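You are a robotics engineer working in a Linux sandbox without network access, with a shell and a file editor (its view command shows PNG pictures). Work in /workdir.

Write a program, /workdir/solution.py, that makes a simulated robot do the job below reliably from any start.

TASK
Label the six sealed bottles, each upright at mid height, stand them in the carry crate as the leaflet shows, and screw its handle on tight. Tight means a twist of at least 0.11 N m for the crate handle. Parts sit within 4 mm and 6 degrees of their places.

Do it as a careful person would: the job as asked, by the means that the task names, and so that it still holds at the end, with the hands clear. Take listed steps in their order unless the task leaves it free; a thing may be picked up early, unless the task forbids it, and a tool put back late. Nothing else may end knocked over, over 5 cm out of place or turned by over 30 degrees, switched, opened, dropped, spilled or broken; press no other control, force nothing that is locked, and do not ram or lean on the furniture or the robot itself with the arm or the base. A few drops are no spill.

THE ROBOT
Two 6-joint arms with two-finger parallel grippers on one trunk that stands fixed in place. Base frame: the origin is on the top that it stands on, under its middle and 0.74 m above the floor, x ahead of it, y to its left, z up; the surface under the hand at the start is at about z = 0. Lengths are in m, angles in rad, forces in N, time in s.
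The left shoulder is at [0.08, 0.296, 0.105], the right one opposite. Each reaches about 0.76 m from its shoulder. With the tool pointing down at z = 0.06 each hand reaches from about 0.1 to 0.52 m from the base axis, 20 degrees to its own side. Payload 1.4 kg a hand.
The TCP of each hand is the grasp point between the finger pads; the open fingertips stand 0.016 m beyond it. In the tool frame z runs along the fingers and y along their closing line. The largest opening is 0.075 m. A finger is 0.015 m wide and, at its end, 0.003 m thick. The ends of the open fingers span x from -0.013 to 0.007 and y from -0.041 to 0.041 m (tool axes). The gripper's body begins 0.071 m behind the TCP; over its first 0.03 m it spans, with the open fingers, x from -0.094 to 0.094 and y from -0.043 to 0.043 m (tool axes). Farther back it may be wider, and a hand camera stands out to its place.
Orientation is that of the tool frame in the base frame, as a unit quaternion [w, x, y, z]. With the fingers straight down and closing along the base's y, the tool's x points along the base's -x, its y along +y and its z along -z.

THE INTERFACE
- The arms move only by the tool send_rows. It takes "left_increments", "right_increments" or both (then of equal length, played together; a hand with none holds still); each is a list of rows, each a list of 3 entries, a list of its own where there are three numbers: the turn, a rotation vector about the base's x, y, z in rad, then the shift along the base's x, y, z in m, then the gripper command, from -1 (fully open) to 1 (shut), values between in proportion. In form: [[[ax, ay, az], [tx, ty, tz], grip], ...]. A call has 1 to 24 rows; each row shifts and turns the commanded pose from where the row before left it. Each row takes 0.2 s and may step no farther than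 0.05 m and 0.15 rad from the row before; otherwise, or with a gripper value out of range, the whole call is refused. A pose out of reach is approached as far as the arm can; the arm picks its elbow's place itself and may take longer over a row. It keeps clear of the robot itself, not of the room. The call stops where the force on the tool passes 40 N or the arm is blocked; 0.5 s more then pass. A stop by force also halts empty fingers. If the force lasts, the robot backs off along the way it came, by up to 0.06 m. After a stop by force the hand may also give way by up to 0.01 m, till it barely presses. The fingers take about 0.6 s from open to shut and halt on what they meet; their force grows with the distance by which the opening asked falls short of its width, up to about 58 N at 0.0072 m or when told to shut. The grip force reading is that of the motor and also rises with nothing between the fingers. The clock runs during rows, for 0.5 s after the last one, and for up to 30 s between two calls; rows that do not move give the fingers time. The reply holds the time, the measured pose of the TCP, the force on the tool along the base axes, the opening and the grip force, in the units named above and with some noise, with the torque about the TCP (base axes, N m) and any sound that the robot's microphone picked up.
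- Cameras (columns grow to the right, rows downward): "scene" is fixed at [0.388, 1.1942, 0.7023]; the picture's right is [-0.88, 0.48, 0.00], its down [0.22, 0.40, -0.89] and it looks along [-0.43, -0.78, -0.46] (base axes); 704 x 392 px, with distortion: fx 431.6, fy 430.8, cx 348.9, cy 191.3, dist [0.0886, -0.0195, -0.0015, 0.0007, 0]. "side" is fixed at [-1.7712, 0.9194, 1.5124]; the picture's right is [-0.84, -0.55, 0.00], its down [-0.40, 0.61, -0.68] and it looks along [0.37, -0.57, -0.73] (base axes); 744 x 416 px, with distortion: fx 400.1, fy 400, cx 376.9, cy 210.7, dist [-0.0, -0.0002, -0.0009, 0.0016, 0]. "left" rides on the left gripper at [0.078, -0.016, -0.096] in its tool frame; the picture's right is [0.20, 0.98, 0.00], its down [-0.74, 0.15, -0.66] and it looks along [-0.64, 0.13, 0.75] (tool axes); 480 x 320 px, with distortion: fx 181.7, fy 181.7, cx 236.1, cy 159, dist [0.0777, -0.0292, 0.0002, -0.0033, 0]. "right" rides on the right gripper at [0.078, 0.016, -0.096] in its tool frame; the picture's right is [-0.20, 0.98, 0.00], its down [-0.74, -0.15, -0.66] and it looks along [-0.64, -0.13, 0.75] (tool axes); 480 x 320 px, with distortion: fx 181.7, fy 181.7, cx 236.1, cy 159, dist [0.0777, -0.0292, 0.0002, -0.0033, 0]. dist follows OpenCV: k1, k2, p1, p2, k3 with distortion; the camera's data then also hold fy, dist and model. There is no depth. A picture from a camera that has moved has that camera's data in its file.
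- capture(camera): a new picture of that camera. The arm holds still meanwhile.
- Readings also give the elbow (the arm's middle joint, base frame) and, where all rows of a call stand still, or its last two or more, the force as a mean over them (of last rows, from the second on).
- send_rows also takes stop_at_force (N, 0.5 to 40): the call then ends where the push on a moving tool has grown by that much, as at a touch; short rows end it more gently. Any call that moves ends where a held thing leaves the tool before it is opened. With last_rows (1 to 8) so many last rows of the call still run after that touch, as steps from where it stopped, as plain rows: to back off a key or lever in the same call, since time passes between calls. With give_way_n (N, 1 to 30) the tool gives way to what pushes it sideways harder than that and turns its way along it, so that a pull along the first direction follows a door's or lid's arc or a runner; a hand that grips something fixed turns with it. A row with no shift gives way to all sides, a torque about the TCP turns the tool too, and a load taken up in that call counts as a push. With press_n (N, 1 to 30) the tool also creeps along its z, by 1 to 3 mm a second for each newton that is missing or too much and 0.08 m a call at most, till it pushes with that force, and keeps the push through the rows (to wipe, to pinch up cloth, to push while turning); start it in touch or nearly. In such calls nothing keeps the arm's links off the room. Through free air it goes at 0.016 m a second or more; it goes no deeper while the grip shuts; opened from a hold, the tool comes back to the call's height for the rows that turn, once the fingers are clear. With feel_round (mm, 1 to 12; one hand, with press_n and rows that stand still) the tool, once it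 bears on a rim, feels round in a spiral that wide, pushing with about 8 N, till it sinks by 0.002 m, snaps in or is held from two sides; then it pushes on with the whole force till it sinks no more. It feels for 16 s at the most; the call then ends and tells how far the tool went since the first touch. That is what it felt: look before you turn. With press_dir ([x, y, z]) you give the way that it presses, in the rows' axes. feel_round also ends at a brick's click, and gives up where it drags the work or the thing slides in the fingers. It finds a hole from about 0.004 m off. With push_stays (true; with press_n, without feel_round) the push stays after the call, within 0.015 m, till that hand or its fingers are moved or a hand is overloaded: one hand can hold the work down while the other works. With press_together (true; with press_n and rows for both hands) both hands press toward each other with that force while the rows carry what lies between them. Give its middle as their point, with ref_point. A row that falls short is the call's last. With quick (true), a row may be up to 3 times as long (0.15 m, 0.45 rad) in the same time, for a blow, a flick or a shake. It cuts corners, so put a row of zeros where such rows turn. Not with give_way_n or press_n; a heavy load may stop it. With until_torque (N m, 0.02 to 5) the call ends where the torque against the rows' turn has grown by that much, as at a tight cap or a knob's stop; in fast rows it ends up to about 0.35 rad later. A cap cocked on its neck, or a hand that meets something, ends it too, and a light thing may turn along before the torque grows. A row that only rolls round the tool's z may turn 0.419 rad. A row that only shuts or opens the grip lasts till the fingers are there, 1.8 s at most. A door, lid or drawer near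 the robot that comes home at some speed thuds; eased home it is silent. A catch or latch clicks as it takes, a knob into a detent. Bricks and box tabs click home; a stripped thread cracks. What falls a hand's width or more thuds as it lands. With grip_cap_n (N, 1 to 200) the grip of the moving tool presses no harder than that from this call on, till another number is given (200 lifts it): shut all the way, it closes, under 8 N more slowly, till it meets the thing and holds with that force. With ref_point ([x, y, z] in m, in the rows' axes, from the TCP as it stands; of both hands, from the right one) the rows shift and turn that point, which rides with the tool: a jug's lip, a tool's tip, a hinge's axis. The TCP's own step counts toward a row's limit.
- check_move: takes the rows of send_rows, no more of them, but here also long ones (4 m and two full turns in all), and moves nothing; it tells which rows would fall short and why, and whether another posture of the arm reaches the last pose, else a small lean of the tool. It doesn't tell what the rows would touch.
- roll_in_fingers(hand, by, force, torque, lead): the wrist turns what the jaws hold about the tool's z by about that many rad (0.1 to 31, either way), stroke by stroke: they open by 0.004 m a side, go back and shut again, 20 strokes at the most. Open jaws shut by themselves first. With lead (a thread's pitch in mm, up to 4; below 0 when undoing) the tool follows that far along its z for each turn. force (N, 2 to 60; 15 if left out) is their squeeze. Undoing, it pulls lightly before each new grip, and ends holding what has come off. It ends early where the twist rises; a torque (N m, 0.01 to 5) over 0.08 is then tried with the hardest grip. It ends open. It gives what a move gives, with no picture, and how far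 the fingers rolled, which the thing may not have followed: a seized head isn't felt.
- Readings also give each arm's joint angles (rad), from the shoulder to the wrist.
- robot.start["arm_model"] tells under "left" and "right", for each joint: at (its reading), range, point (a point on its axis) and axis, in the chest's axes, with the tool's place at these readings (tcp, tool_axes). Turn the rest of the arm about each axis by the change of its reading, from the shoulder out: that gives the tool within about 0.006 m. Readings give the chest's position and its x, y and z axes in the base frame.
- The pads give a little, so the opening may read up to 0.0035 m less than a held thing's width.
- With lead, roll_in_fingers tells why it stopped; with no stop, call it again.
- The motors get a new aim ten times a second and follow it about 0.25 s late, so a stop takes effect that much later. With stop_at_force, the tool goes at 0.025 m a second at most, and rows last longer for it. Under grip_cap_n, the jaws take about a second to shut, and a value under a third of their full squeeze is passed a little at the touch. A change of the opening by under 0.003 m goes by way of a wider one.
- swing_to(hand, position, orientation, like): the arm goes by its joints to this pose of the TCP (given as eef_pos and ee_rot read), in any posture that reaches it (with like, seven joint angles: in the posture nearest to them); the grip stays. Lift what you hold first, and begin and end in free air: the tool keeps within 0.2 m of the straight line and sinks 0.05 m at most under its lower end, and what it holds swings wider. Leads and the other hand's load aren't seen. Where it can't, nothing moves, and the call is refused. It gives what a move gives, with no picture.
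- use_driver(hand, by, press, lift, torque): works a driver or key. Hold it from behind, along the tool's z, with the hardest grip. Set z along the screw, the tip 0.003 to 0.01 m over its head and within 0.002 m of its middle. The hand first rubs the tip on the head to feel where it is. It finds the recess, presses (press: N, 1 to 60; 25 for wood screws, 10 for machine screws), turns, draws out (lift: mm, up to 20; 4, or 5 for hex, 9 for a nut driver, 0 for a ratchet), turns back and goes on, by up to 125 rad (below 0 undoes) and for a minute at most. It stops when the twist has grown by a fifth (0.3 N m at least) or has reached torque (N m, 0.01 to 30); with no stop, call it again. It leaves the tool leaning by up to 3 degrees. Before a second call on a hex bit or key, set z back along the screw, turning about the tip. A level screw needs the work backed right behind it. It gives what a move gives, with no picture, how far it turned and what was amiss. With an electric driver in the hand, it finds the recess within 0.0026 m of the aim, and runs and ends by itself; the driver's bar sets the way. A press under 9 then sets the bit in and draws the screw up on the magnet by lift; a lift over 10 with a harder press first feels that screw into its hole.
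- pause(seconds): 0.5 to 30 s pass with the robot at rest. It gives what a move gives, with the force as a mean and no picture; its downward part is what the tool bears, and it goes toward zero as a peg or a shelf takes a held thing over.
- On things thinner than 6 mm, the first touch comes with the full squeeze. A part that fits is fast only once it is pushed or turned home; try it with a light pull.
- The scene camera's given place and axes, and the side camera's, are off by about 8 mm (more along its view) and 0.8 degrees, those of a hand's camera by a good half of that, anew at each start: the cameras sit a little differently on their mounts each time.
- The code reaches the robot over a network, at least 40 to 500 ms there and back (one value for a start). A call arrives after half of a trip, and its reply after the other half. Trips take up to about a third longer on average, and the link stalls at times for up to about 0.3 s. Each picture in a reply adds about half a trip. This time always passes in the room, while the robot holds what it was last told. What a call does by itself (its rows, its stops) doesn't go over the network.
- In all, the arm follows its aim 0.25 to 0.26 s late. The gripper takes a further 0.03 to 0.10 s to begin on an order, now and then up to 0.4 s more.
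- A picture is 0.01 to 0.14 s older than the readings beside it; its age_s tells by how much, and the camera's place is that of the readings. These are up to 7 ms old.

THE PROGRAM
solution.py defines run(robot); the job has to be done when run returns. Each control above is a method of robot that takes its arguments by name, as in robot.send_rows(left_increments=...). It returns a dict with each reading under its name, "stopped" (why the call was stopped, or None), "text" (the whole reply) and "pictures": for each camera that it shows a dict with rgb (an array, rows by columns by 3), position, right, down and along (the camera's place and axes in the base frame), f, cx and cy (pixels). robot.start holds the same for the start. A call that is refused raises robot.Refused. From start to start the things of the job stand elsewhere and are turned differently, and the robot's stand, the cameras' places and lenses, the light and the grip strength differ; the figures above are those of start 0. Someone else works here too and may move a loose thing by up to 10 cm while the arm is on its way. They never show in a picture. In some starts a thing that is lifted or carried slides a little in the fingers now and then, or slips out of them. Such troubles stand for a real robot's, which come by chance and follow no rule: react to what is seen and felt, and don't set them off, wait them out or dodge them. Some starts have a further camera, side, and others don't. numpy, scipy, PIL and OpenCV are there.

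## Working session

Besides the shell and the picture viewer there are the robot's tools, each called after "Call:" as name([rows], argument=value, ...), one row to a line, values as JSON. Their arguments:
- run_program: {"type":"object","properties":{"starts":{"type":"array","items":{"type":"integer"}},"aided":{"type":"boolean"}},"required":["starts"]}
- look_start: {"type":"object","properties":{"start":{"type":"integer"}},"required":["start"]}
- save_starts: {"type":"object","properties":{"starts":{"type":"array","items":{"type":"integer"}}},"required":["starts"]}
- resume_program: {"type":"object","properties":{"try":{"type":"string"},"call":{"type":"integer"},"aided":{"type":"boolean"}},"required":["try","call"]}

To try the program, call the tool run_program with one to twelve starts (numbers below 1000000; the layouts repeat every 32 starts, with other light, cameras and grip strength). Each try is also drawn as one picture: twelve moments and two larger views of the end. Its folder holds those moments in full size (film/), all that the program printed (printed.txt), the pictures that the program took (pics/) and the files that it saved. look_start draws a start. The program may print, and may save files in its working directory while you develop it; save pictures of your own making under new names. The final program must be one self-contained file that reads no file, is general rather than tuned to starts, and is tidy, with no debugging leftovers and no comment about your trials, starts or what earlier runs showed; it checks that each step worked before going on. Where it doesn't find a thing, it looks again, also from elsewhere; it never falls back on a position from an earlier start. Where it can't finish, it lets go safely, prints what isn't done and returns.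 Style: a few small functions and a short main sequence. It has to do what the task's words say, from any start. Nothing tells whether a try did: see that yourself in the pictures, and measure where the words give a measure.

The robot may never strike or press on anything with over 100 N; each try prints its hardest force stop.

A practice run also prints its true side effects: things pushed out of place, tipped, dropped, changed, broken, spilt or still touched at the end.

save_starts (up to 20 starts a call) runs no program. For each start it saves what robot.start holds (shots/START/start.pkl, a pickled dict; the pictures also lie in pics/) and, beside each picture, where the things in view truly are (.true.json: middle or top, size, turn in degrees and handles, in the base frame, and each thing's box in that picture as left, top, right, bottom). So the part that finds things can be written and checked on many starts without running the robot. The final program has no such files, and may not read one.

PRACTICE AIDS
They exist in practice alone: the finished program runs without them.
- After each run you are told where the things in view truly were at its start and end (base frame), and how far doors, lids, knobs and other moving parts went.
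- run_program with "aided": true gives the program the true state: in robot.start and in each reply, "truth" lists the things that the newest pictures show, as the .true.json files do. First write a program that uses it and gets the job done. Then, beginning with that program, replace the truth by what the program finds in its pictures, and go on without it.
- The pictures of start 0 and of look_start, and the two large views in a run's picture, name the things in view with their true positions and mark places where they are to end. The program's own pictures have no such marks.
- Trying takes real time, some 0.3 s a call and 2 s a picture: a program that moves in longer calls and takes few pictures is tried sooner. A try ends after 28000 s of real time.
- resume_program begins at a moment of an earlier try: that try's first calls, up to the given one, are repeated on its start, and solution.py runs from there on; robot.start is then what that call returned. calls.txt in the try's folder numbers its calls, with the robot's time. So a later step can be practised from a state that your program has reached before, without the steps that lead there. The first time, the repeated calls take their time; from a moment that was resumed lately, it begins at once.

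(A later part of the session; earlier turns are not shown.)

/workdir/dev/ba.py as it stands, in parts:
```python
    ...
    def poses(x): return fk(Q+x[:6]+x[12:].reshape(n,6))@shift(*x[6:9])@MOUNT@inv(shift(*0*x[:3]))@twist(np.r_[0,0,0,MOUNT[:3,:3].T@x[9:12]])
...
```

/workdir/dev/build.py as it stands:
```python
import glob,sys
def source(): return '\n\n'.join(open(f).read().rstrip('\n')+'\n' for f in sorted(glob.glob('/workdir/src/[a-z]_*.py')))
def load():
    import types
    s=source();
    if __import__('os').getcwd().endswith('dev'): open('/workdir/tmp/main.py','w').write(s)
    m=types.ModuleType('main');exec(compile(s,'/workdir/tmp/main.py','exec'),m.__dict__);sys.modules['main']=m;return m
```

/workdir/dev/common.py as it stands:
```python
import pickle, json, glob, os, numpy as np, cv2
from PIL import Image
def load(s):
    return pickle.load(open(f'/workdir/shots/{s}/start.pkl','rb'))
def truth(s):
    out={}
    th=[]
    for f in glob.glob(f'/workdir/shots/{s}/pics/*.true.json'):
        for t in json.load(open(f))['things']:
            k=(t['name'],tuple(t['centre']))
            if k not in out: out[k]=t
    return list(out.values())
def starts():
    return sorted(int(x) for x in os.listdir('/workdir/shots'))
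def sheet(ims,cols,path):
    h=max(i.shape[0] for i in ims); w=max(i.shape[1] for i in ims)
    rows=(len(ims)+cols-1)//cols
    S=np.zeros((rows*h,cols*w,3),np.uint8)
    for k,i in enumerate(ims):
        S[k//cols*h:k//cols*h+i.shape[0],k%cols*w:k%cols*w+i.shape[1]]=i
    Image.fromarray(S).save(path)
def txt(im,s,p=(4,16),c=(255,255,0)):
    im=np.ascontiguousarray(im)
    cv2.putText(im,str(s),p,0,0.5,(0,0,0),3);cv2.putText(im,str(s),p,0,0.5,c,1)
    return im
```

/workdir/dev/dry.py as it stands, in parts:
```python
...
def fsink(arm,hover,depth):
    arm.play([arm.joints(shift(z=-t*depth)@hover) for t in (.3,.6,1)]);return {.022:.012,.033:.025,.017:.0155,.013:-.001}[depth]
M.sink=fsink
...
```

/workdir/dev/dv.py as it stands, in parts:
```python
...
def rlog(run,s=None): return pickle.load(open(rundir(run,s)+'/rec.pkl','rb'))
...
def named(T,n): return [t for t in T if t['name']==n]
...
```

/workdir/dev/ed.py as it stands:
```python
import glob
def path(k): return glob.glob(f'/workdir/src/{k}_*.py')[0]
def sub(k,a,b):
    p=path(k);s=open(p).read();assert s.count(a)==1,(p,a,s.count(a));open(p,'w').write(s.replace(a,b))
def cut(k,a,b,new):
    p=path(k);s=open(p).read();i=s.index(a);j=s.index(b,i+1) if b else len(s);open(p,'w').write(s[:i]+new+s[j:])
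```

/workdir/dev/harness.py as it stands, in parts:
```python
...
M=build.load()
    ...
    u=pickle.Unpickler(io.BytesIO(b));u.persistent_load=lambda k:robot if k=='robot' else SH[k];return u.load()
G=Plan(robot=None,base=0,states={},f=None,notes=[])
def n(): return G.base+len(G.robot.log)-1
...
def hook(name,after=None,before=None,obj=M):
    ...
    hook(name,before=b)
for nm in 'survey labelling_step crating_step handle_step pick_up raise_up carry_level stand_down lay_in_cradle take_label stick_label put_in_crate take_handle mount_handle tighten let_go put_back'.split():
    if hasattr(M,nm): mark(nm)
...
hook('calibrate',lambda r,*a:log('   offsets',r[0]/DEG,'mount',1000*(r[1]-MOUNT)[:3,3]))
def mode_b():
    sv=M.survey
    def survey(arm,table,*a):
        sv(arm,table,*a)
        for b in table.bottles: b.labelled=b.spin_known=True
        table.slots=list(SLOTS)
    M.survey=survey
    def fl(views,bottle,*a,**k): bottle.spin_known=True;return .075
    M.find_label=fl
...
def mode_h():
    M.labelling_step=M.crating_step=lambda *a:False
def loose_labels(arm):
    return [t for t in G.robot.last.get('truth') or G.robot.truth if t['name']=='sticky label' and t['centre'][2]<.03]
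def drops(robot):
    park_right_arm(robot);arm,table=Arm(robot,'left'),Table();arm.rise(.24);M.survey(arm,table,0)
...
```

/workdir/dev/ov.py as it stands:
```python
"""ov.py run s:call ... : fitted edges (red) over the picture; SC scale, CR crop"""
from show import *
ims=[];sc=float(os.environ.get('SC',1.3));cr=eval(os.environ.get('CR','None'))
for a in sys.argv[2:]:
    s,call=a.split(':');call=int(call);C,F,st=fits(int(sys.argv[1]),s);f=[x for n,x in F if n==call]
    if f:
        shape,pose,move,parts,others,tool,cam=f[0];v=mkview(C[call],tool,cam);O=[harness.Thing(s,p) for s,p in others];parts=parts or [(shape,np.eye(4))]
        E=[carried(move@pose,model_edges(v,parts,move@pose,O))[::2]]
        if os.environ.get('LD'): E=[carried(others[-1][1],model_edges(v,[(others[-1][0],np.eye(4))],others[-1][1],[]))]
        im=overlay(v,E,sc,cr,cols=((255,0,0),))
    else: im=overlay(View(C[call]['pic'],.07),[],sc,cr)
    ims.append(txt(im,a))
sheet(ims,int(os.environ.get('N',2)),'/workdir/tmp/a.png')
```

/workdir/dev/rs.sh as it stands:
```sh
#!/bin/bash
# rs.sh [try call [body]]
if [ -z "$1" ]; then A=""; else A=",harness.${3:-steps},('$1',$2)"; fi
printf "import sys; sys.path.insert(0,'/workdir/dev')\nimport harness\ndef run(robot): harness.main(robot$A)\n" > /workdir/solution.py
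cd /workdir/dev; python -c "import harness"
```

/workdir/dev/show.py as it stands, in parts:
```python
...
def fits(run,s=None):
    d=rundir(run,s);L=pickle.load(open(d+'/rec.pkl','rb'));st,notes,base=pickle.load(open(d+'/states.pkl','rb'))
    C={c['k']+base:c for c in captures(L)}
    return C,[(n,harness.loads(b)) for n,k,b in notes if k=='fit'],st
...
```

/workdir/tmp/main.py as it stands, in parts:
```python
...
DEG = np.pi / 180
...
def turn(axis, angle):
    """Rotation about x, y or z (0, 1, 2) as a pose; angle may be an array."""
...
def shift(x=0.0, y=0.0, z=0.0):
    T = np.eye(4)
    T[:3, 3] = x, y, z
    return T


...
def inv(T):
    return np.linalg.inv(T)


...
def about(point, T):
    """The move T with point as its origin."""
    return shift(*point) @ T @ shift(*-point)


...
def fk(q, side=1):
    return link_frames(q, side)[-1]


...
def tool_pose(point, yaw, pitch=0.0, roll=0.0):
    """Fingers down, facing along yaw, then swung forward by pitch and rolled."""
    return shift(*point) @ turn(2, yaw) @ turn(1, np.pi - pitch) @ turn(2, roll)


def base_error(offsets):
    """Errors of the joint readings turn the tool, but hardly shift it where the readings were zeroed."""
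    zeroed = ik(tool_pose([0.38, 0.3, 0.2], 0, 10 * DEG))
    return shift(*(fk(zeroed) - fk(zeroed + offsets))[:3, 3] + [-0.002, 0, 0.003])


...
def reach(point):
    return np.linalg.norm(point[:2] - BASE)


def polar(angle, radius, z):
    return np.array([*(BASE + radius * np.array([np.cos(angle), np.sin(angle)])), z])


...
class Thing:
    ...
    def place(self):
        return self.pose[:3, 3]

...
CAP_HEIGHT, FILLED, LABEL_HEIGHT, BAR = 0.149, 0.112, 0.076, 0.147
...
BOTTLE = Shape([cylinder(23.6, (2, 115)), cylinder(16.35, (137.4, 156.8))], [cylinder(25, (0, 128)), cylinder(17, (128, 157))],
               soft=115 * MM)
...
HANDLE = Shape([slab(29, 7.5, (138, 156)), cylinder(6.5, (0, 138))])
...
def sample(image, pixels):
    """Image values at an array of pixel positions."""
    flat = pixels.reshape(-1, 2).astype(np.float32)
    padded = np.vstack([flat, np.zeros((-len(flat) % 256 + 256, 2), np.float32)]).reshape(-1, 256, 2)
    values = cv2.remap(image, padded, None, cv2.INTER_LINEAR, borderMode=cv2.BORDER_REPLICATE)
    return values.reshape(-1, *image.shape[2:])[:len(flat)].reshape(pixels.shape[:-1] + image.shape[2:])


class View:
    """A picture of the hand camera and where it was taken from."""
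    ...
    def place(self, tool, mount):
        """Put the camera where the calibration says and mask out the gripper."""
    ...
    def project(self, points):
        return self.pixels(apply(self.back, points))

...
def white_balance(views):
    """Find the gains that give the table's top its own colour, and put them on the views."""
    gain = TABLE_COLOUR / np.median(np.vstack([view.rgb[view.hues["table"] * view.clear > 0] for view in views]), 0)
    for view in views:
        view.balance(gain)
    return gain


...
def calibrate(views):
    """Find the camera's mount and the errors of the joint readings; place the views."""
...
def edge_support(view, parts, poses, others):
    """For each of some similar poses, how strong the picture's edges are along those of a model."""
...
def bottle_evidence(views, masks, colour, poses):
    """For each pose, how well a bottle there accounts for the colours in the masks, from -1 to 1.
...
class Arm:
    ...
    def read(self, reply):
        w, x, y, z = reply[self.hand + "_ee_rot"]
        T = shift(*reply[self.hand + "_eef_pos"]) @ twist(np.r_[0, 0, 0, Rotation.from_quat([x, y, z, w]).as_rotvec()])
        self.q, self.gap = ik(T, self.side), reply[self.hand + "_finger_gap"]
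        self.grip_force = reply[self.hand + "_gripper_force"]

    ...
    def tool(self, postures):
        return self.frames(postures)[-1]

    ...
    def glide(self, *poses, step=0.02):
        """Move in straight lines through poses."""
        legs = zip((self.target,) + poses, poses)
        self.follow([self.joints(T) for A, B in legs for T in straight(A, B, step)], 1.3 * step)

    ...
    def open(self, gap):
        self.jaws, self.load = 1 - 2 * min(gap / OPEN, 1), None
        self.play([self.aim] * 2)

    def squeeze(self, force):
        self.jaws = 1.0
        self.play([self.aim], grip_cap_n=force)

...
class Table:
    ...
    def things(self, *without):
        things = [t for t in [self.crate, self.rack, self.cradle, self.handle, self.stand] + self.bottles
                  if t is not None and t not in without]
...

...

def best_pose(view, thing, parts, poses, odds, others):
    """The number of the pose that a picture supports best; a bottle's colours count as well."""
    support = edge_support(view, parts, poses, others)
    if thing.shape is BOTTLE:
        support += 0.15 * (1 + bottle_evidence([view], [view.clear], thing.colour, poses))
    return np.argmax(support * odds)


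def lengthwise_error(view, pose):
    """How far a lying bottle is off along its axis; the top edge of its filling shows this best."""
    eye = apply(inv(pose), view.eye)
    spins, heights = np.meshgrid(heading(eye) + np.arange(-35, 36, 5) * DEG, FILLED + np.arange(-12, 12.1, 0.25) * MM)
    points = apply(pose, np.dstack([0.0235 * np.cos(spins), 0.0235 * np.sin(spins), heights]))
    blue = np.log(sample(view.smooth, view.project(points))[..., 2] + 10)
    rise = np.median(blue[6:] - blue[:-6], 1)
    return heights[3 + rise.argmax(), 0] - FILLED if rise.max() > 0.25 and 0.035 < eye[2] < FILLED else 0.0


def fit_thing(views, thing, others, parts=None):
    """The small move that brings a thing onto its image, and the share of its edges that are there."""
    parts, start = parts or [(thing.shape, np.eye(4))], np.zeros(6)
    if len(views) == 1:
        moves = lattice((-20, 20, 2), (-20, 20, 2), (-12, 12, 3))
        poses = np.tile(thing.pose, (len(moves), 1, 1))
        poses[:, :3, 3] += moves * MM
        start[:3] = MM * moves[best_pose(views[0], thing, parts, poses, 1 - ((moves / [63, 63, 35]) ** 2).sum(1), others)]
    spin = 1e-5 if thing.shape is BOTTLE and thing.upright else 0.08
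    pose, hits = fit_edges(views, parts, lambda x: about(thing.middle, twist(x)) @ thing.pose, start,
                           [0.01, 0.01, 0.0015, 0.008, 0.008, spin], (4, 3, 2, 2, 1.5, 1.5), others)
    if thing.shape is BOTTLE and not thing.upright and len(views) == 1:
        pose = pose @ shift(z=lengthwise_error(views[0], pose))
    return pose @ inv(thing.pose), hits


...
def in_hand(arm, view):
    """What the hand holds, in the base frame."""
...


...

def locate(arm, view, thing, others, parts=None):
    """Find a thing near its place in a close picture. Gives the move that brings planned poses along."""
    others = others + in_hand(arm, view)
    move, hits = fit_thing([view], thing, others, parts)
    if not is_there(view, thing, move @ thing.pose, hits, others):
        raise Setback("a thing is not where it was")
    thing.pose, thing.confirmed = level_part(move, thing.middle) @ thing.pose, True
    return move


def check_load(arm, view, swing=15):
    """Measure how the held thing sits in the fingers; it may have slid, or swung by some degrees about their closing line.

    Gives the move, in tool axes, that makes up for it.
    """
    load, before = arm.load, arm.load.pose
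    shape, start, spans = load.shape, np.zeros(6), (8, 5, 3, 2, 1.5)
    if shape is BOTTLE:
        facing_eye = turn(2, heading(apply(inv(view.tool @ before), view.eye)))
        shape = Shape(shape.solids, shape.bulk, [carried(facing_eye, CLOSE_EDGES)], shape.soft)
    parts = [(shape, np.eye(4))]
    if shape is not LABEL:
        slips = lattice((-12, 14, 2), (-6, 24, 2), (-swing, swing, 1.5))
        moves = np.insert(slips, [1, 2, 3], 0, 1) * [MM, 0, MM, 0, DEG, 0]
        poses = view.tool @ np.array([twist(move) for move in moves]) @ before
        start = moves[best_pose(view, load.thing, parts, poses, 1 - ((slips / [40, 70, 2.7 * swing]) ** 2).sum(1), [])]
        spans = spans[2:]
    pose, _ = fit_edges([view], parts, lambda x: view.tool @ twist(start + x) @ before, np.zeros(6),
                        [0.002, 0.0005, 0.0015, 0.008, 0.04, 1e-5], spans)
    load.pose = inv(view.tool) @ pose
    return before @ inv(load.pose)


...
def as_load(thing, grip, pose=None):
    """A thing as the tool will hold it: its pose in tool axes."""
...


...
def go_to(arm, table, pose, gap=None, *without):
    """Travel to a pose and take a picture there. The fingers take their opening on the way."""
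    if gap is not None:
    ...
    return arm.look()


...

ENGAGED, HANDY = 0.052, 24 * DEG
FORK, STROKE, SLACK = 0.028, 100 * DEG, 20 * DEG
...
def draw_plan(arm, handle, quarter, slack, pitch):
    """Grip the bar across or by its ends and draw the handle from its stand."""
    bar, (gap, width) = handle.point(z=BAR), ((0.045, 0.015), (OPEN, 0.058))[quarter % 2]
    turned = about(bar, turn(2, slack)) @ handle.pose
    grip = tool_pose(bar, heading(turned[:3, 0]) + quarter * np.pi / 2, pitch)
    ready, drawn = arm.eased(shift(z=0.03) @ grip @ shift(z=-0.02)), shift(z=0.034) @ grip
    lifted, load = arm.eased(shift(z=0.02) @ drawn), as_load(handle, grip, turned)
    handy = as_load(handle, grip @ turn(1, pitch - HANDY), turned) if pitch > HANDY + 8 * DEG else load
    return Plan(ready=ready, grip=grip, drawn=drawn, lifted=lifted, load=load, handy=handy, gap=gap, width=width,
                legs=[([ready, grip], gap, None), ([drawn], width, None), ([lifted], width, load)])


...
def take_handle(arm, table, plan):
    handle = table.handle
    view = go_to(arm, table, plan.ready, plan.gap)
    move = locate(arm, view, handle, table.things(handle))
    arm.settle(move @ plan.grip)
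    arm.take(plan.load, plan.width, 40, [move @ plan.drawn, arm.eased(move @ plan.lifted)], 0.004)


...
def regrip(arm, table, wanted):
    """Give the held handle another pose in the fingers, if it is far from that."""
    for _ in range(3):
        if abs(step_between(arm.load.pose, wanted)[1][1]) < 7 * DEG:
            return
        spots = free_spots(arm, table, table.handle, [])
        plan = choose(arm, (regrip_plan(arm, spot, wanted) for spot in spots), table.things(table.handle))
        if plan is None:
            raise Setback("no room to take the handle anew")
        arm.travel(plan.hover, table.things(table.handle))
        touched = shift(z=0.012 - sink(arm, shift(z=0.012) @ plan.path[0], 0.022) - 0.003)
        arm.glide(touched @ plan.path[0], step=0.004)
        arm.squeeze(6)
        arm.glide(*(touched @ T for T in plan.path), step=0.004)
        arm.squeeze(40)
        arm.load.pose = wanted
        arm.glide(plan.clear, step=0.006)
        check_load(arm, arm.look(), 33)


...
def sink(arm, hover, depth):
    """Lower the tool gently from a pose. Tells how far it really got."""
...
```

```bash
cd /workdir; for s in 500000 500023 500009; do echo == $s; sed -n '/take_handle/,$p' runs/040_start$s/log.txt | grep -v "views 19\|share" | cut -c1-150 | head -34; done
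```

```text
== 500000
[42 t41] take_handle
   44 fit handle views 1 move [  3.  -10.9   0.3] rot [-0.2  0.3 -1. ] hits 0.43 err [ 3.4 -6.7] z 88.0 tilt 0 yaw 121.4/-59.0
   47 settle [ 0.9 -1.  -1.8] [ 0.  -0.2 -0.1] pitch 44
   50 gap 15.3 > 15.3
   52 sink 0.022 0.0121
   58 load [ 5.6  2.1 -4.8] [-0.7 -1.2  0. ] err [  4.8 -22. ] z 110.0 tilt 20 yaw 100.1/-80.0
[58 t88] mount_handle
   60 load [2.5 0.8 3.8] [-0.4  0.3  0. ] err [ 17.2 -10.4] z 172.0 tilt 21 yaw 143.4/-37.0
   60 fit crate views 1 move [ 0.  -1.  -0.3] rot [-0.4  0.1  0. ] hits 0.55 err [ 2.1 -3.2] z 31.0 tilt 0 yaw 88.3/-92.0
   65 settle [-0.7 -0.9 -1.9] [ 0.1 -0.   0.1] pitch 23
   66 sink 0.033 0.0347
   69 settle [ 0.8 -0.7 -0. ] [-0.  -0.1 -0.1] pitch 23
   70 sink 0.017 0.0208
   71 sink 0.013 0.0104
   73 settle [-0.8  0.3 -0.3] [0.2 0.2 0.1] pitch 23
   74 sink 0.017 0.0213
   75 sink 0.013 0.0095
   78 settle [-1.   0.8  0.4] [ 0.  -0.  -0.1] pitch 23
   79 sink 0.017 0.0209
   80 sink 0.013 0.0172
   83 settle [-0.  -0.2  0.6] [0.1 0.1 0.1] pitch 23
   84 sink 0.017 0.0237
   85 sink 0.013 0.0101
   88 settle [1.  0.1 0.5] [-0.1 -0.2  0.2] pitch 23
   89 sink 0.017 0.0197
   90 sink 0.013 0.0099
   92 settle [-0.6  0.1  0.7] [-0.2 -0.2 -0.1] pitch 23
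   93 sink 0.017 0.0214
   94 sink 0.013 0.0168
   96 settle [ 0.1 -0.6  0.1] [-0.2  0.2  0.1] pitch 23
   97 sink 0.017 0.0207
   98 sink 0.013 0.0166
   101 settle [0.8 0.1 1.1] [-0.2 -0.   0. ] pitch 23
   102 sink 0.017 0.0191
== 500023
[42 t51] take_handle
   44 fit handle views 1 move [-3.4 -3.3  0.1] rot [0.  0.  1.7] hits 0.14 err [  0.2 -11. ] z 88.0 tilt 0 yaw 90.5/-98.0
   46 settle [ 0.3 -0.2 -0.4] [ 0.  -0.2  0.3] pitch 60
   49 gap 15.3 > 15.3
   51 sink 0.022 0.0194
   57 load [-62.5  -0.   22.7] [  0.  -25.1  -0. ] err [74.7 -5.6] z 125.0 tilt 34 yaw 175.1/-5.0
   59 sink 0.022 0.0201
   65 load [-65.7  -0.1  24.6] [  0.  -27.1  -0. ] err [76.2 -6.1] z 124.0 tilt 34 yaw 175.1/-5.0
   67 sink 0.022 0.0199
   73 load [-54.1  -1.1  26.4] [  0.4 -23.2  -0. ] err [71.3 -5.5] z 124.0 tilt 34 yaw 175.1/-5.0
[73 t133] mount_handle
   73 PRINT setback: the stud is out of reach
[73 t133] let_go
[74 t136] put_back
   76 sink 0.022 0.0242
   83 load [-62.6   0.2  63.3] [ -0.1 -32.9   0. ] err [67.4 -5.8] z 111.0 tilt 11 yaw 175.2/-5.0
   85 sink 0.022 0.0237
   91 load [-65.8  -0.3  64.1] [  0.2 -33.6  -0. ] err [70.4 -6.6] z 111.0 tilt 11 yaw 174.9/-5.0
   93 sink 0.022 0.0226
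   99 load [-65.    0.1  64.9] [  0.  -34.2   0. ] err [70.1 -6.1] z 112.0 tilt 12 yaw 174.9/-5.0
   102 load [ 0.2 -0.2  0.9] [ 0.1 -0.9 -0. ] err [  0.7 -68.9] z 147.0 tilt 14 yaw 91.6/-89.0
   105 settle [ 0.3 -0.8  0.8] [-0.1 -0.3 -0. ] pitch 50
   106 sink 0.017 0.0283
   107 sink 0.013 0.0205
[110 t212] survey
   offsets [ 0.  -0.1 -0.4  2.8 -1.1 -2.3] mount [ 2.7 -0.7  5.1]
[149 t257] take_handle
   151 fit handle views 1 move [ 4.6 -7.9  1.4] rot [0.1 0.  2.9] hits 0.25 err [-146.4  -99.5] z 33.0 tilt 109 yaw 126.4/-172.0
   151 PRINT setback: a thing is not where it was
[151 t278] let_go
[153 t282] survey
   offsets [ 0.   0.   0.5  2.1 -1.2 -2.2] mount [ 2.8 -0.4  5.2]
[192 t328] take_handle
   194 fit handle views 1 move [ 7.5 -4.3 -0.1] rot [ 0.1 -0.  -0. ] hits 0.20 err [-144.2  -90.7] z 33.0 tilt 109 yaw 120.6/-172.0
== 500009
[42 t55] take_handle
   44 fit handle views 1 move [4.  8.7 1.1] rot [ 0.   0.  -2.3] hits 0.40 err [12.2  1.7] z 88.0 tilt 0 yaw 83.4/-103.0
   46 settle [ 0.7 -0.1  0.7] [-0.1 -0.   0. ] pitch 37
   49 gap 56.8 > 56.8
   51 sink 0.022 0.0092
   57 load [ 29.5  -0.3 -22.4] [ 0.2 12.4 -0. ] err [  4.5 -10.8] z 103.0 tilt 16 yaw 9.7/-175.0
   59 sink 0.022 0.0067
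   65 load [ 48.2  -0.  -37.5] [ 0.1 21.7 -0. ] err [ 3.2 -7.9] z 107.0 tilt 24 yaw 9.8/-174.0
   67 sink 0.022 0.0061
   73 load [ 48.5   0.1 -38. ] [ 0.1 21.8 -0. ] err [ 3.3 -8.1] z 106.0 tilt 24 yaw 9.6/-174.0
[73 t131] mount_handle
   75 load [-6.2 -0.4  5.1] [ 0.2 -5.1 -0. ] err [ 9.  -1.4] z 154.0 tilt 3 yaw 69.2/-115.0
   75 fit crate views 1 move [-0.1  2.7  4.7] rot [-0.3 -0.  -0.1] hits 0.46 err [ 4.2 -1.2] z 31.0 tilt 0 yaw 94.1/-86.0
   79 settle [ 0.  -0.2 -0.7] [-0.  -0.   0.1] pitch 41
   80 sink 0.033 0.0240
   83 settle [ 0.6  0.9 -0.2] [-0.   0.2 -0. ] pitch 41
   84 sink 0.017 0.0181
   85 sink 0.013 0.0059
   88 settle [-0.1 -0.5 -0.3] [ 0.2  0.2 -0.1] pitch 41
   89 sink 0.017 0.0193
   90 sink 0.013 0.0154
   92 settle [ 0.8 -0.2 -0.6] [-0.3  0.   0.2] pitch 41
   93 sink 0.017 0.0178
   94 sink 0.013 0.0138
   96 settle [-0.2  0.3  0.4] [ 0.2  0.2 -0.2] pitch 41
   97 sink 0.017 0.0175
   98 sink 0.013 0.0061
   101 settle [-0.3 -0.  -0.8] [ 0.   0.3 -0. ] pitch 41
   102 sink 0.017 0.0183
   103 sink 0.013 0.0141
   106 settle [ 0.  -0.3 -0.6] [ 0.1  0.  -0.1] pitch 41
   107 sink 0.017 0.0179
   108 sink 0.013 0.0062
   110 settle [-0.   0.5  0.5] [ 0.1 -0.2  0.1] pitch 41
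```

```bash
cd /workdir; for s in 600002 600021; do echo == $s; grep "DROP\|LABEL\|pinch\|lifted\|turned\|released\|setback\|no plan\|STOP" runs/040_start$s/log.txt | sed 's/np.float64//g; s/.name.: .sticky label., //' | cut -c1-170; done
```

```text
== 600002
DROP 55 [172.8 111.1   0. ] 0.035 0 [([0.174, 0.111, 0.004], 0, -149.0)]
DROP 70 [186.1 550.    0. ] 0.15 15 [([0.185, 0.551, 0.004], 0, -27.0)]
DROP 84 [128.2  28.4   0. ] 0.1 62 [([0.151, -0.012, 0.004], 180, -76.0)]
DROP 98 [ 92.6 517.6   0. ] 0.16 75 [([0.103, 0.566, 0.004], 0, -95.0)]
LABEL {'centre': [0.174, 0.111, 0.004], 'size': [0.037, 0.04, 0.008], 'yaw': -149.0, 'tilt': 0, 'foot_top_z': [0.0, 0.008]}
  pinch -149.0 5 5 0.0398 6.1
  lifted 153 0.0398 [([0.173, 0.114, 0.045], 0, -149.0)]
  turned 155 0.0398 [([0.173, 0.113, 0.017], 0, -149.0)]
  released 159 [([0.173, 0.113, 0.004], 0, -149.0)]
LABEL {'centre': [0.185, 0.551, 0.004], 'size': [0.037, 0.04, 0.008], 'yaw': -27.0, 'tilt': 0, 'foot_top_z': [0.0, 0.008]}
  pinch -27.0 25 25 0.0397 6.6
  lifted 173 0.0397 [([0.184, 0.55, 0.038], 0, -27.0)]
  turned 175 0.0397 [([0.188, 0.55, 0.014], 1, -27.0)]
  released 179 [([0.188, 0.55, 0.004], 0, -27.0)]
LABEL {'centre': [0.103, 0.566, 0.004], 'size': [0.037, 0.04, 0.008], 'yaw': -95.0, 'tilt': 0, 'foot_top_z': [0.0, 0.008]}
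  pinch 85.0 5 5 0.0396 6.1
  lifted 192 0.0396 [([0.106, 0.568, 0.041], 1, -95.0)]
  turned 194 0.0396 [([0.106, 0.57, 0.015], 0, -95.0)]
  released 198 [([0.106, 0.57, 0.004], 0, -95.0)]
LABEL {'centre': [0.151, -0.012, 0.004], 'size': [0.037, 0.04, 0.008], 'yaw': -76.0, 'tilt': 180, 'foot_top_z': [0.0, 0.008]}
  no plan
== 600021
DROP 57 [130.  571.1   0. ] 0.035 0 [([0.127, 0.563, 0.004], 0, -14.0)]
DROP 73 [101.7  63.6   0. ] 0.15 15 [([0.1, 0.068, 0.004], 0, -170.0)]
DROP 87 [ 52.8 519.9   0. ] 0.1 62 [([0.047, 0.58, 0.004], 0, -73.0)]
DROP 101 [243.9 378.6   0. ] 0.16 75 [([0.26, 0.386, 0.004], 180, 2.0)]
LABEL {'centre': [0.127, 0.563, 0.004], 'size': [0.037, 0.04, 0.008], 'yaw': -14.0, 'tilt': 0, 'foot_top_z': [0.0, 0.008]}
  pinch -14.0 25 25 0.04 5.5
  lifted 156 0.04 [([0.125, 0.56, 0.039], 0, -14.0)]
  turned 158 0.04 [([0.129, 0.559, 0.014], 1, -13.0)]
  released 162 [([0.129, 0.558, 0.004], 0, -13.0)]
LABEL {'centre': [0.047, 0.58, 0.004], 'size': [0.037, 0.04, 0.008], 'yaw': -73.0, 'tilt': 0, 'foot_top_z': [0.0, 0.008]}
  pinch 107.0 5 5 0.0396 6.3
  lifted 174 0.0396 [([0.045, 0.579, 0.037], 1, -73.0)]
  turned 176 0.0396 [([0.045, 0.581, 0.014], 0, -73.0)]
  released 180 [([0.045, 0.581, 0.004], 0, -73.0)]
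LABEL {'centre': [0.1, 0.068, 0.004], 'size': [0.037, 0.04, 0.008], 'yaw': -170.0, 'tilt': 0, 'foot_top_z': [0.0, 0.008]}
  pinch -170.0 25 25 0.0401 5.6
  lifted 194 0.0401 [([0.1, 0.068, 0.038], 1, -170.0)]
  turned 196 0.0401 [([0.095, 0.067, 0.012], 0, -170.0)]
  released 200 [([0.095, 0.067, 0.004], 0, -170.0)]
LABEL {'centre': [0.26, 0.386, 0.004], 'size': [0.037, 0.04, 0.008], 'yaw': 2.0, 'tilt': 180, 'foot_top_z': [0.0, 0.008]}
  no plan
```

```bash
cd /workdir/dev; cat > /tmp/q.py <<'EOF'
from dv import *
for s,a,b in((500000,49,59),(500009,50,65),(500023,49,58)):
    L=rlog(40,s)
    for k in range(a,b):
        n,kw,r=L[k]
        T=[(np.round(1000*np.array(t['centre'])).astype(int).tolist(),t['tilt'],t['foot_top_z'][0]) for t in r.get('truth') or [] if t['name']=='crate handle']
        if n=='capture': print(s,k,'capture',T);continue
        print(s,k,len(kw['left_increments']),kw.get('grip_cap_n',''),np.round(1000*np.array(r['left_eef_pos'])),r['left_finger_gap'],r['left_gripper_force'],r['left_ft_force'],T)
EOF
PYTHONPATH=$PYTHONPATH:. python /tmp/q.py | cut -c1-200; cd ..; PYTHONPATH=$PYTHONPATH:dev LD=1 SC=1 N=3 python dev/ov.py 40 500000:58 500000:44 500023:57 500023:44 500009:57 500009:75
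```

```text
500000 49 3  [ 394. -160.  158.] 0.0153 37.9 [0.8, -1.0, -0.2] [([392, -150, 88], 1, 0.01)]
500000 50 14  [ 393. -160.  202.] 0.0153 37.9 [5.8, -7.0, 3.3] [([393, -152, 131], 3, 0.051)]
500000 51 17  [ 90.  83. 174.] 0.0153 37.9 [0.5, 0.1, 0.4] [([97, 96, 105], 2, 0.026)]
500000 52 11  [ 91.  80. 148.] 0.0153 37.7 [-0.1, 0.2, 4.7] [([98, 92, 78], 2, 0.0)]
500000 53 2  [ 91.  80. 148.] 0.0153 38.1 [-0.8, 0.9, -1.4] [([98, 92, 78], 2, 0.0)]
500000 54 1 6 [ 91.  80. 148.] 0.0159 8.9 [-0.2, 0.3, -0.7] [([98, 92, 78], 2, 0.0)]
500000 55 10  [ 91.  82. 142.] 0.0159 9.0 [-1.5, 1.6, -2.5] [([94, 115, 81], 20, -0.002)]
500000 56 1 40 [ 90.  82. 142.] 0.0153 32.6 [0.2, 0.9, -2.0] [([94, 115, 81], 20, -0.002)]
500000 57 5  [ 90.  81. 171.] 0.0153 31.9 [0.4, 1.5, -2.0] [([94, 114, 110], 20, 0.027)]
500000 58 capture [([94, 114, 110], 20, 0.027)]
500009 50 17  [ 88.  50. 178.] 0.0568 35.2 [1.2, -0.4, 1.6] [([96, 79, 100], 1, 0.022)]
500009 51 11  [ 89.  45. 156.] 0.0568 35.0 [-0.1, 0.5, 6.5] [([97, 75, 78], 2, 0.0)]
500009 52 3  [ 89.  44. 157.] 0.0568 35.3 [0.1, 1.5, -0.9] [([97, 75, 78], 2, 0.0)]
500009 53 1 6 [ 89.  44. 157.] 0.0574 8.5 [-0.6, 1.8, -2.1] [([97, 75, 78], 2, 0.0)]
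500009 54 7  [ 89.  47. 148.] 0.0574 8.2 [-0.5, 1.3, -2.6] [([94, 94, 79], 16, 0.001)]
500009 55 1 40 [ 89.  47. 148.] 0.0569 33.5 [-1.5, 1.4, -2.0] [([94, 95, 79], 16, 0.001)]
500009 56 5  [ 89.  48. 172.] 0.0569 33.1 [-1.0, 1.4, -3.6] [([94, 94, 103], 16, 0.025)]
500009 57 capture [([94, 94, 103], 16, 0.025)]
500009 58 2  [ 90.  44. 174.] 0.0569 33.5 [1.1, -1.7, 2.8] [([97, 78, 97], 5, 0.018)]
500009 59 11  [ 90.  34. 155.] 0.0569 32.6 [-0.1, -0.2, 7.0] [([98, 71, 78], 8, -0.001)]
500009 60 4  [ 90.  37. 155.] 0.0569 32.3 [0.2, -0.4, -1.2] [([98, 75, 78], 9, -0.001)]
500009 61 1 6 [ 90.  37. 155.] 0.0569 8.9 [1.0, 1.1, -0.6] [([98, 76, 78], 10, -0.001)]
500009 62 7  [ 89.  47. 150.] 0.0569 8.3 [-0.3, 2.2, -2.7] [([93, 101, 84], 24, 0.009)]
500009 63 1 40 [ 89.  47. 150.] 0.0566 33.7 [0.6, 0.3, -1.5] [([93, 101, 84], 24, 0.009)]
500009 64 4  [ 89.  47. 172.] 0.0566 33.1 [0.2, 2.7, -3.2] [([93, 101, 107], 24, 0.031)]
500023 49 14  [ 394. -184.  216.] 0.0153 36.9 [-0.4, 0.5, 0.0] [([399, -168, 145], 1, 0.066)]
500023 50 22  [320. 275. 179.] 0.0153 37.4 [1.4, 0.5, 3.0] [([309, 274, 112], 1, 0.033)]
500023 51 11  [319. 276. 145.] 0.0153 36.9 [0.6, -0.5, 1.7] [([310, 275, 78], 2, -0.001)]
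500023 52 1  [319. 276. 145.] 0.0152 37.3 [0.0, -0.8, 1.7] [([310, 275, 78], 2, -0.001)]
500023 53 1 6 [319. 276. 145.] 0.0159 8.5 [0.7, -0.3, 2.6] [([309, 275, 78], 2, -0.001)]
500023 54 17  [321. 277. 134.] 0.0159 8.4 [-1.8, -1.0, -1.1] [([277, 279, 89], 34, 0.008)]
500023 55 1 40 [322. 277. 134.] 0.0155 32.4 [-0.5, 0.0, -0.6] [([278, 280, 89], 34, 0.008)]
500023 56 6  [322. 276. 170.] 0.0155 32.2 [-0.9, 0.1, -3.1] [([277, 280, 125], 34, 0.044)]
500023 57 capture [([278, 280, 125], 34, 0.044)]
```

View /workdir/tmp/a.png

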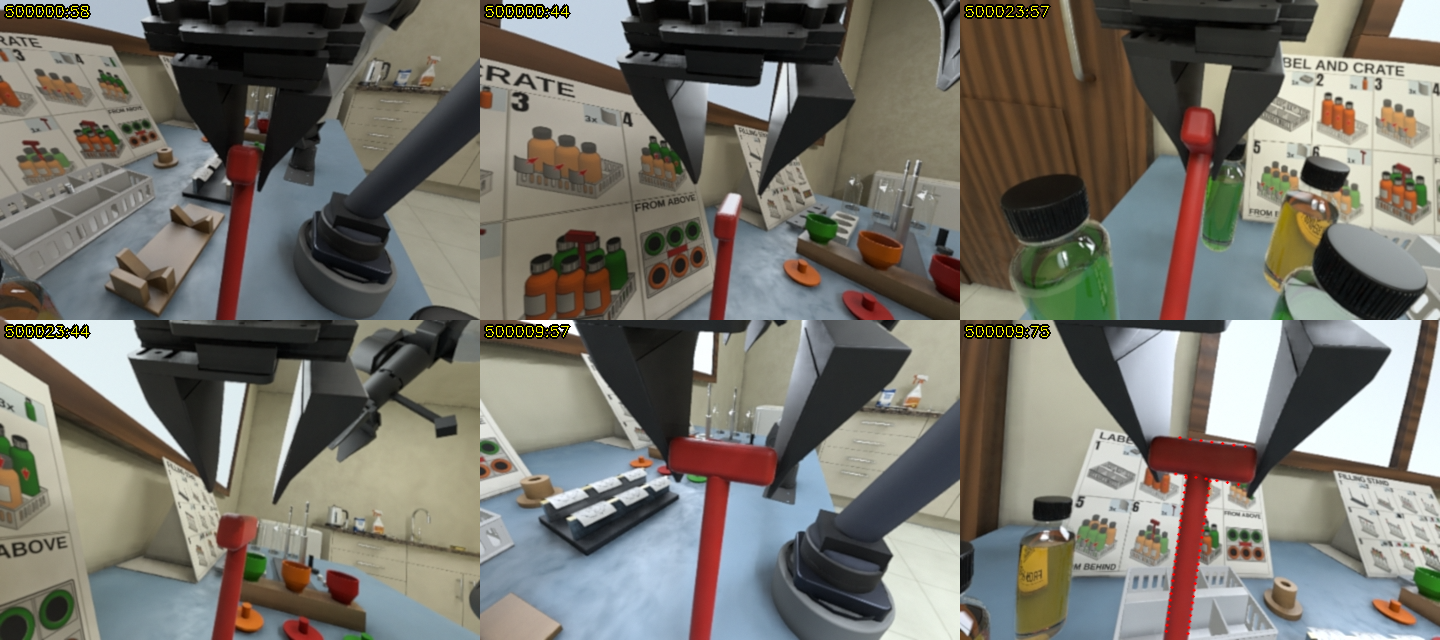

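```bash
cd /workdir/dev; cat > /tmp/e1.py <<'EOF'
from ed import *
cut('f','def best_pose','def lengthwise_error','''def best_pose(views, thing, parts, poses, odds, others):
    """The number of the pose that some pictures support best; the colours of a bottle or a handle count as well."""
    support = sum(edge_support(view, parts, poses, others) for view in views) / len(views)
    if thing.shape is BOTTLE:
        support += 0.15 * (1 + bottle_evidence(views, [view.clear for view in views], thing.colour, poses))
    if thing.shape is HANDLE:
        at = views[0].project(poses[:, None, :3, 3] + np.array([[-0.008], [-0.004], [0.006], [0.012]]) * poses[:, None, :3, 2])
        support += 0.04 * (sample(views[0].clear, at) * sample(views[0].hues["red"], at)) @ [-1, -1, 0.3, 0.3]
    return np.argmax(support * odds)


''')
sub('f','''    """The small move that brings a thing onto its image, and the share of its edges that are there."""
    parts, start = parts or [(thing.shape, np.eye(4))], np.zeros(6)
    if len(views) == 1:''','''    """The small move that brings a thing onto its images, and the share of its edges that are there.

    One close view takes the thing's distance from its height; two give both.
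    """
    parts, start = parts or [(thing.shape, np.eye(4))], np.zeros(6)
    if len(views) <= 2:''')
sub('f','''best_pose(views[0], thing''','''best_pose(views, thing''')
sub('f','''best_pose(view, load.thing''','''best_pose([view], load.thing''')
sub('f','''[0.01, 0.01, 0.0015, 0.008, 0.008, spin], (4''','''[0.01, 0.01, 0.005 if len(views) == 2 else 0.0015, 0.008, 0.008, spin], (4''')
sub('f','''def locate(arm, view, thing, others, parts=None):
    """Find a thing near its place in a close picture. Gives the move that brings planned poses along."""
    others = others + in_hand(arm, view)
    move, hits = fit_thing([view], thing, others, parts)''','''def locate(arm, view, thing, others, parts=None, more=()):
    """Find a thing near its place in a close picture, or more. Gives the move that brings planned poses along."""
    others = others + in_hand(arm, view)
    move, hits = fit_thing([view, *more], thing, others, parts)''')
sub('j','''    return Plan(ready=ready, grip=grip, drawn=drawn, lifted=lifted, load=load, handy=handy, gap=gap, width=width,
                legs=[([ready, grip], gap, None),''','''    aside = about(polar(0, 0, 0), turn(2, -0.05 / reach(bar))) @ ready
    return Plan(aside=aside, ready=ready, grip=grip, drawn=drawn, lifted=lifted, load=load, handy=handy, gap=gap, width=width,
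                legs=[([aside, ready, grip], gap, None),''')
sub('j','''    view = go_to(arm, table, plan.ready, plan.gap)
    move = locate(arm, view, handle, table.things(handle))
''','''    aside = go_to(arm, table, plan.aside, plan.gap)
    move = locate(arm, go_to(arm, table, plan.ready), handle, table.things(handle), more=[aside])
''')
sub('j','''        touched = shift(z=0.012 - sink(arm, shift(z=0.012) @ plan.path[0], 0.022) - 0.003)
        arm.glide(touched @ plan.path[0], step=0.004)
        arm.squeeze(6)
        arm.glide(*(touched @ T for T in plan.path), step=0.004)
''','''        pressed = shift(z=0.012 - sink(arm, shift(z=0.012) @ plan.path[0], 0.028) - PRELOAD)
        arm.glide(pressed @ plan.path[0], step=0.004)
        arm.squeeze(4)
        arm.glide(*(pressed @ T for T in plan.path), step=0.004)
''')
sub('j','''ENGAGED, HANDY = 0.052, 24 * DEG''','''ENGAGED, HANDY, PRELOAD = 0.052, 24 * DEG, 0.014''')
s=open('dry.py').read().replace('.022:.012','.028:.012');open('dry.py','w').write(s)
s=open('harness.py').read()
s=s.replace("""    M.labelling_step=M.crating_step=lambda *a:False
""","""    M.labelling_step=M.crating_step=lambda *a:False
    M.tighten=lambda *a:1/0
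    G.max_calls,G.max_setbacks=170,1
""")
s=s.replace("G=Plan(robot=None,","G=Plan(max_calls=1150,max_setbacks=4,setbacks=0,robot=None,")
s=s.replace("def mode_b():","""class Enough(Exception): pass
def b_play(*a,**k):
    if n()>G.max_calls: raise Enough('calls')
hook('play',None,b_play,obj=Arm)
def b_letgo(*a):
    G.setbacks+=1
    if G.setbacks>=G.max_setbacks: raise Enough('setbacks')
hook('let_go',None,b_letgo)
def mode_b():""")
s=s.replace("for nm in 'survey ","for nm in 'regrip survey ")
open('harness.py','w').write(s)
EOF
PYTHONPATH=. python /tmp/e1.py; H=1 python dry.py | grep -v ok; cat > /tmp/q.py <<'EOF'
from show import *
import re
for s,calls in((500000,(58,60)),(500023,(57,65,102)),(500009,(57,65,75))):
    C,F,st=fits(40,s);L=rlog(40,s);g=white_balance([View(c['pic'],c['gap']) for c in list(C.values())[:19]])
    V=[View(c['pic'],c['gap'],g) for c in list(C.values())[:19]];off,mount=calibrate(V)
    for c in calls:
        v=View(C[c]['pic'],C[c]['gap'],g);v.place(base_error(off)@fk(v.q+off),mount);th=Thing(HANDLE,np.eye(4))
        q=1 if C[c]['gap']>.03 else 0
        arm=Plan(load=as_load(th,tool_pose([0,0,BAR],q*np.pi/2,24*DEG)));check_load(arm,v,33);T=inv(arm.load.pose)
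        t=named(C[c]['truth'],'crate handle')[0]
        print(s,c,'grip pitch %.0f'%(np.arccos(-T[2,2])/DEG),'tcp in handle',np.round(1000*T[:3,3]),'tool pitch %.0f'%(np.arccos(-v.tool[2,2])/DEG),'true tilt',t['tilt'])
EOF
PYTHONPATH=$PYTHONPATH:. python /tmp/q.py; ./rs.sh
```

```text
500000 58 grip pitch 27 tcp in handle [ 12.  -0. 146.] tool pitch 24 true tilt 20
500000 60 grip pitch 28 tcp in handle [  7.  -1. 146.] tool pitch 23 true tilt 21
500023 57 grip pitch 1 tcp in handle [  0.  -0. 157.] tool pitch 24 true tilt 34
500023 65 grip pitch 3 tcp in handle [  3.  -0. 159.] tool pitch 24 true tilt 34
500023 102 grip pitch 21 tcp in handle [  7.  -0. 150.] tool pitch 59 true tilt 14
500009 57 grip pitch 36 tcp in handle [  0.   5. 143.] tool pitch 24 true tilt 16
500009 65 grip pitch 46 tcp in handle [  0.   6. 145.] tool pitch 24 true tilt 24
500009 75 grip pitch 45 tcp in handle [  0.   7. 145.] tool pitch 45 true tilt 3
```

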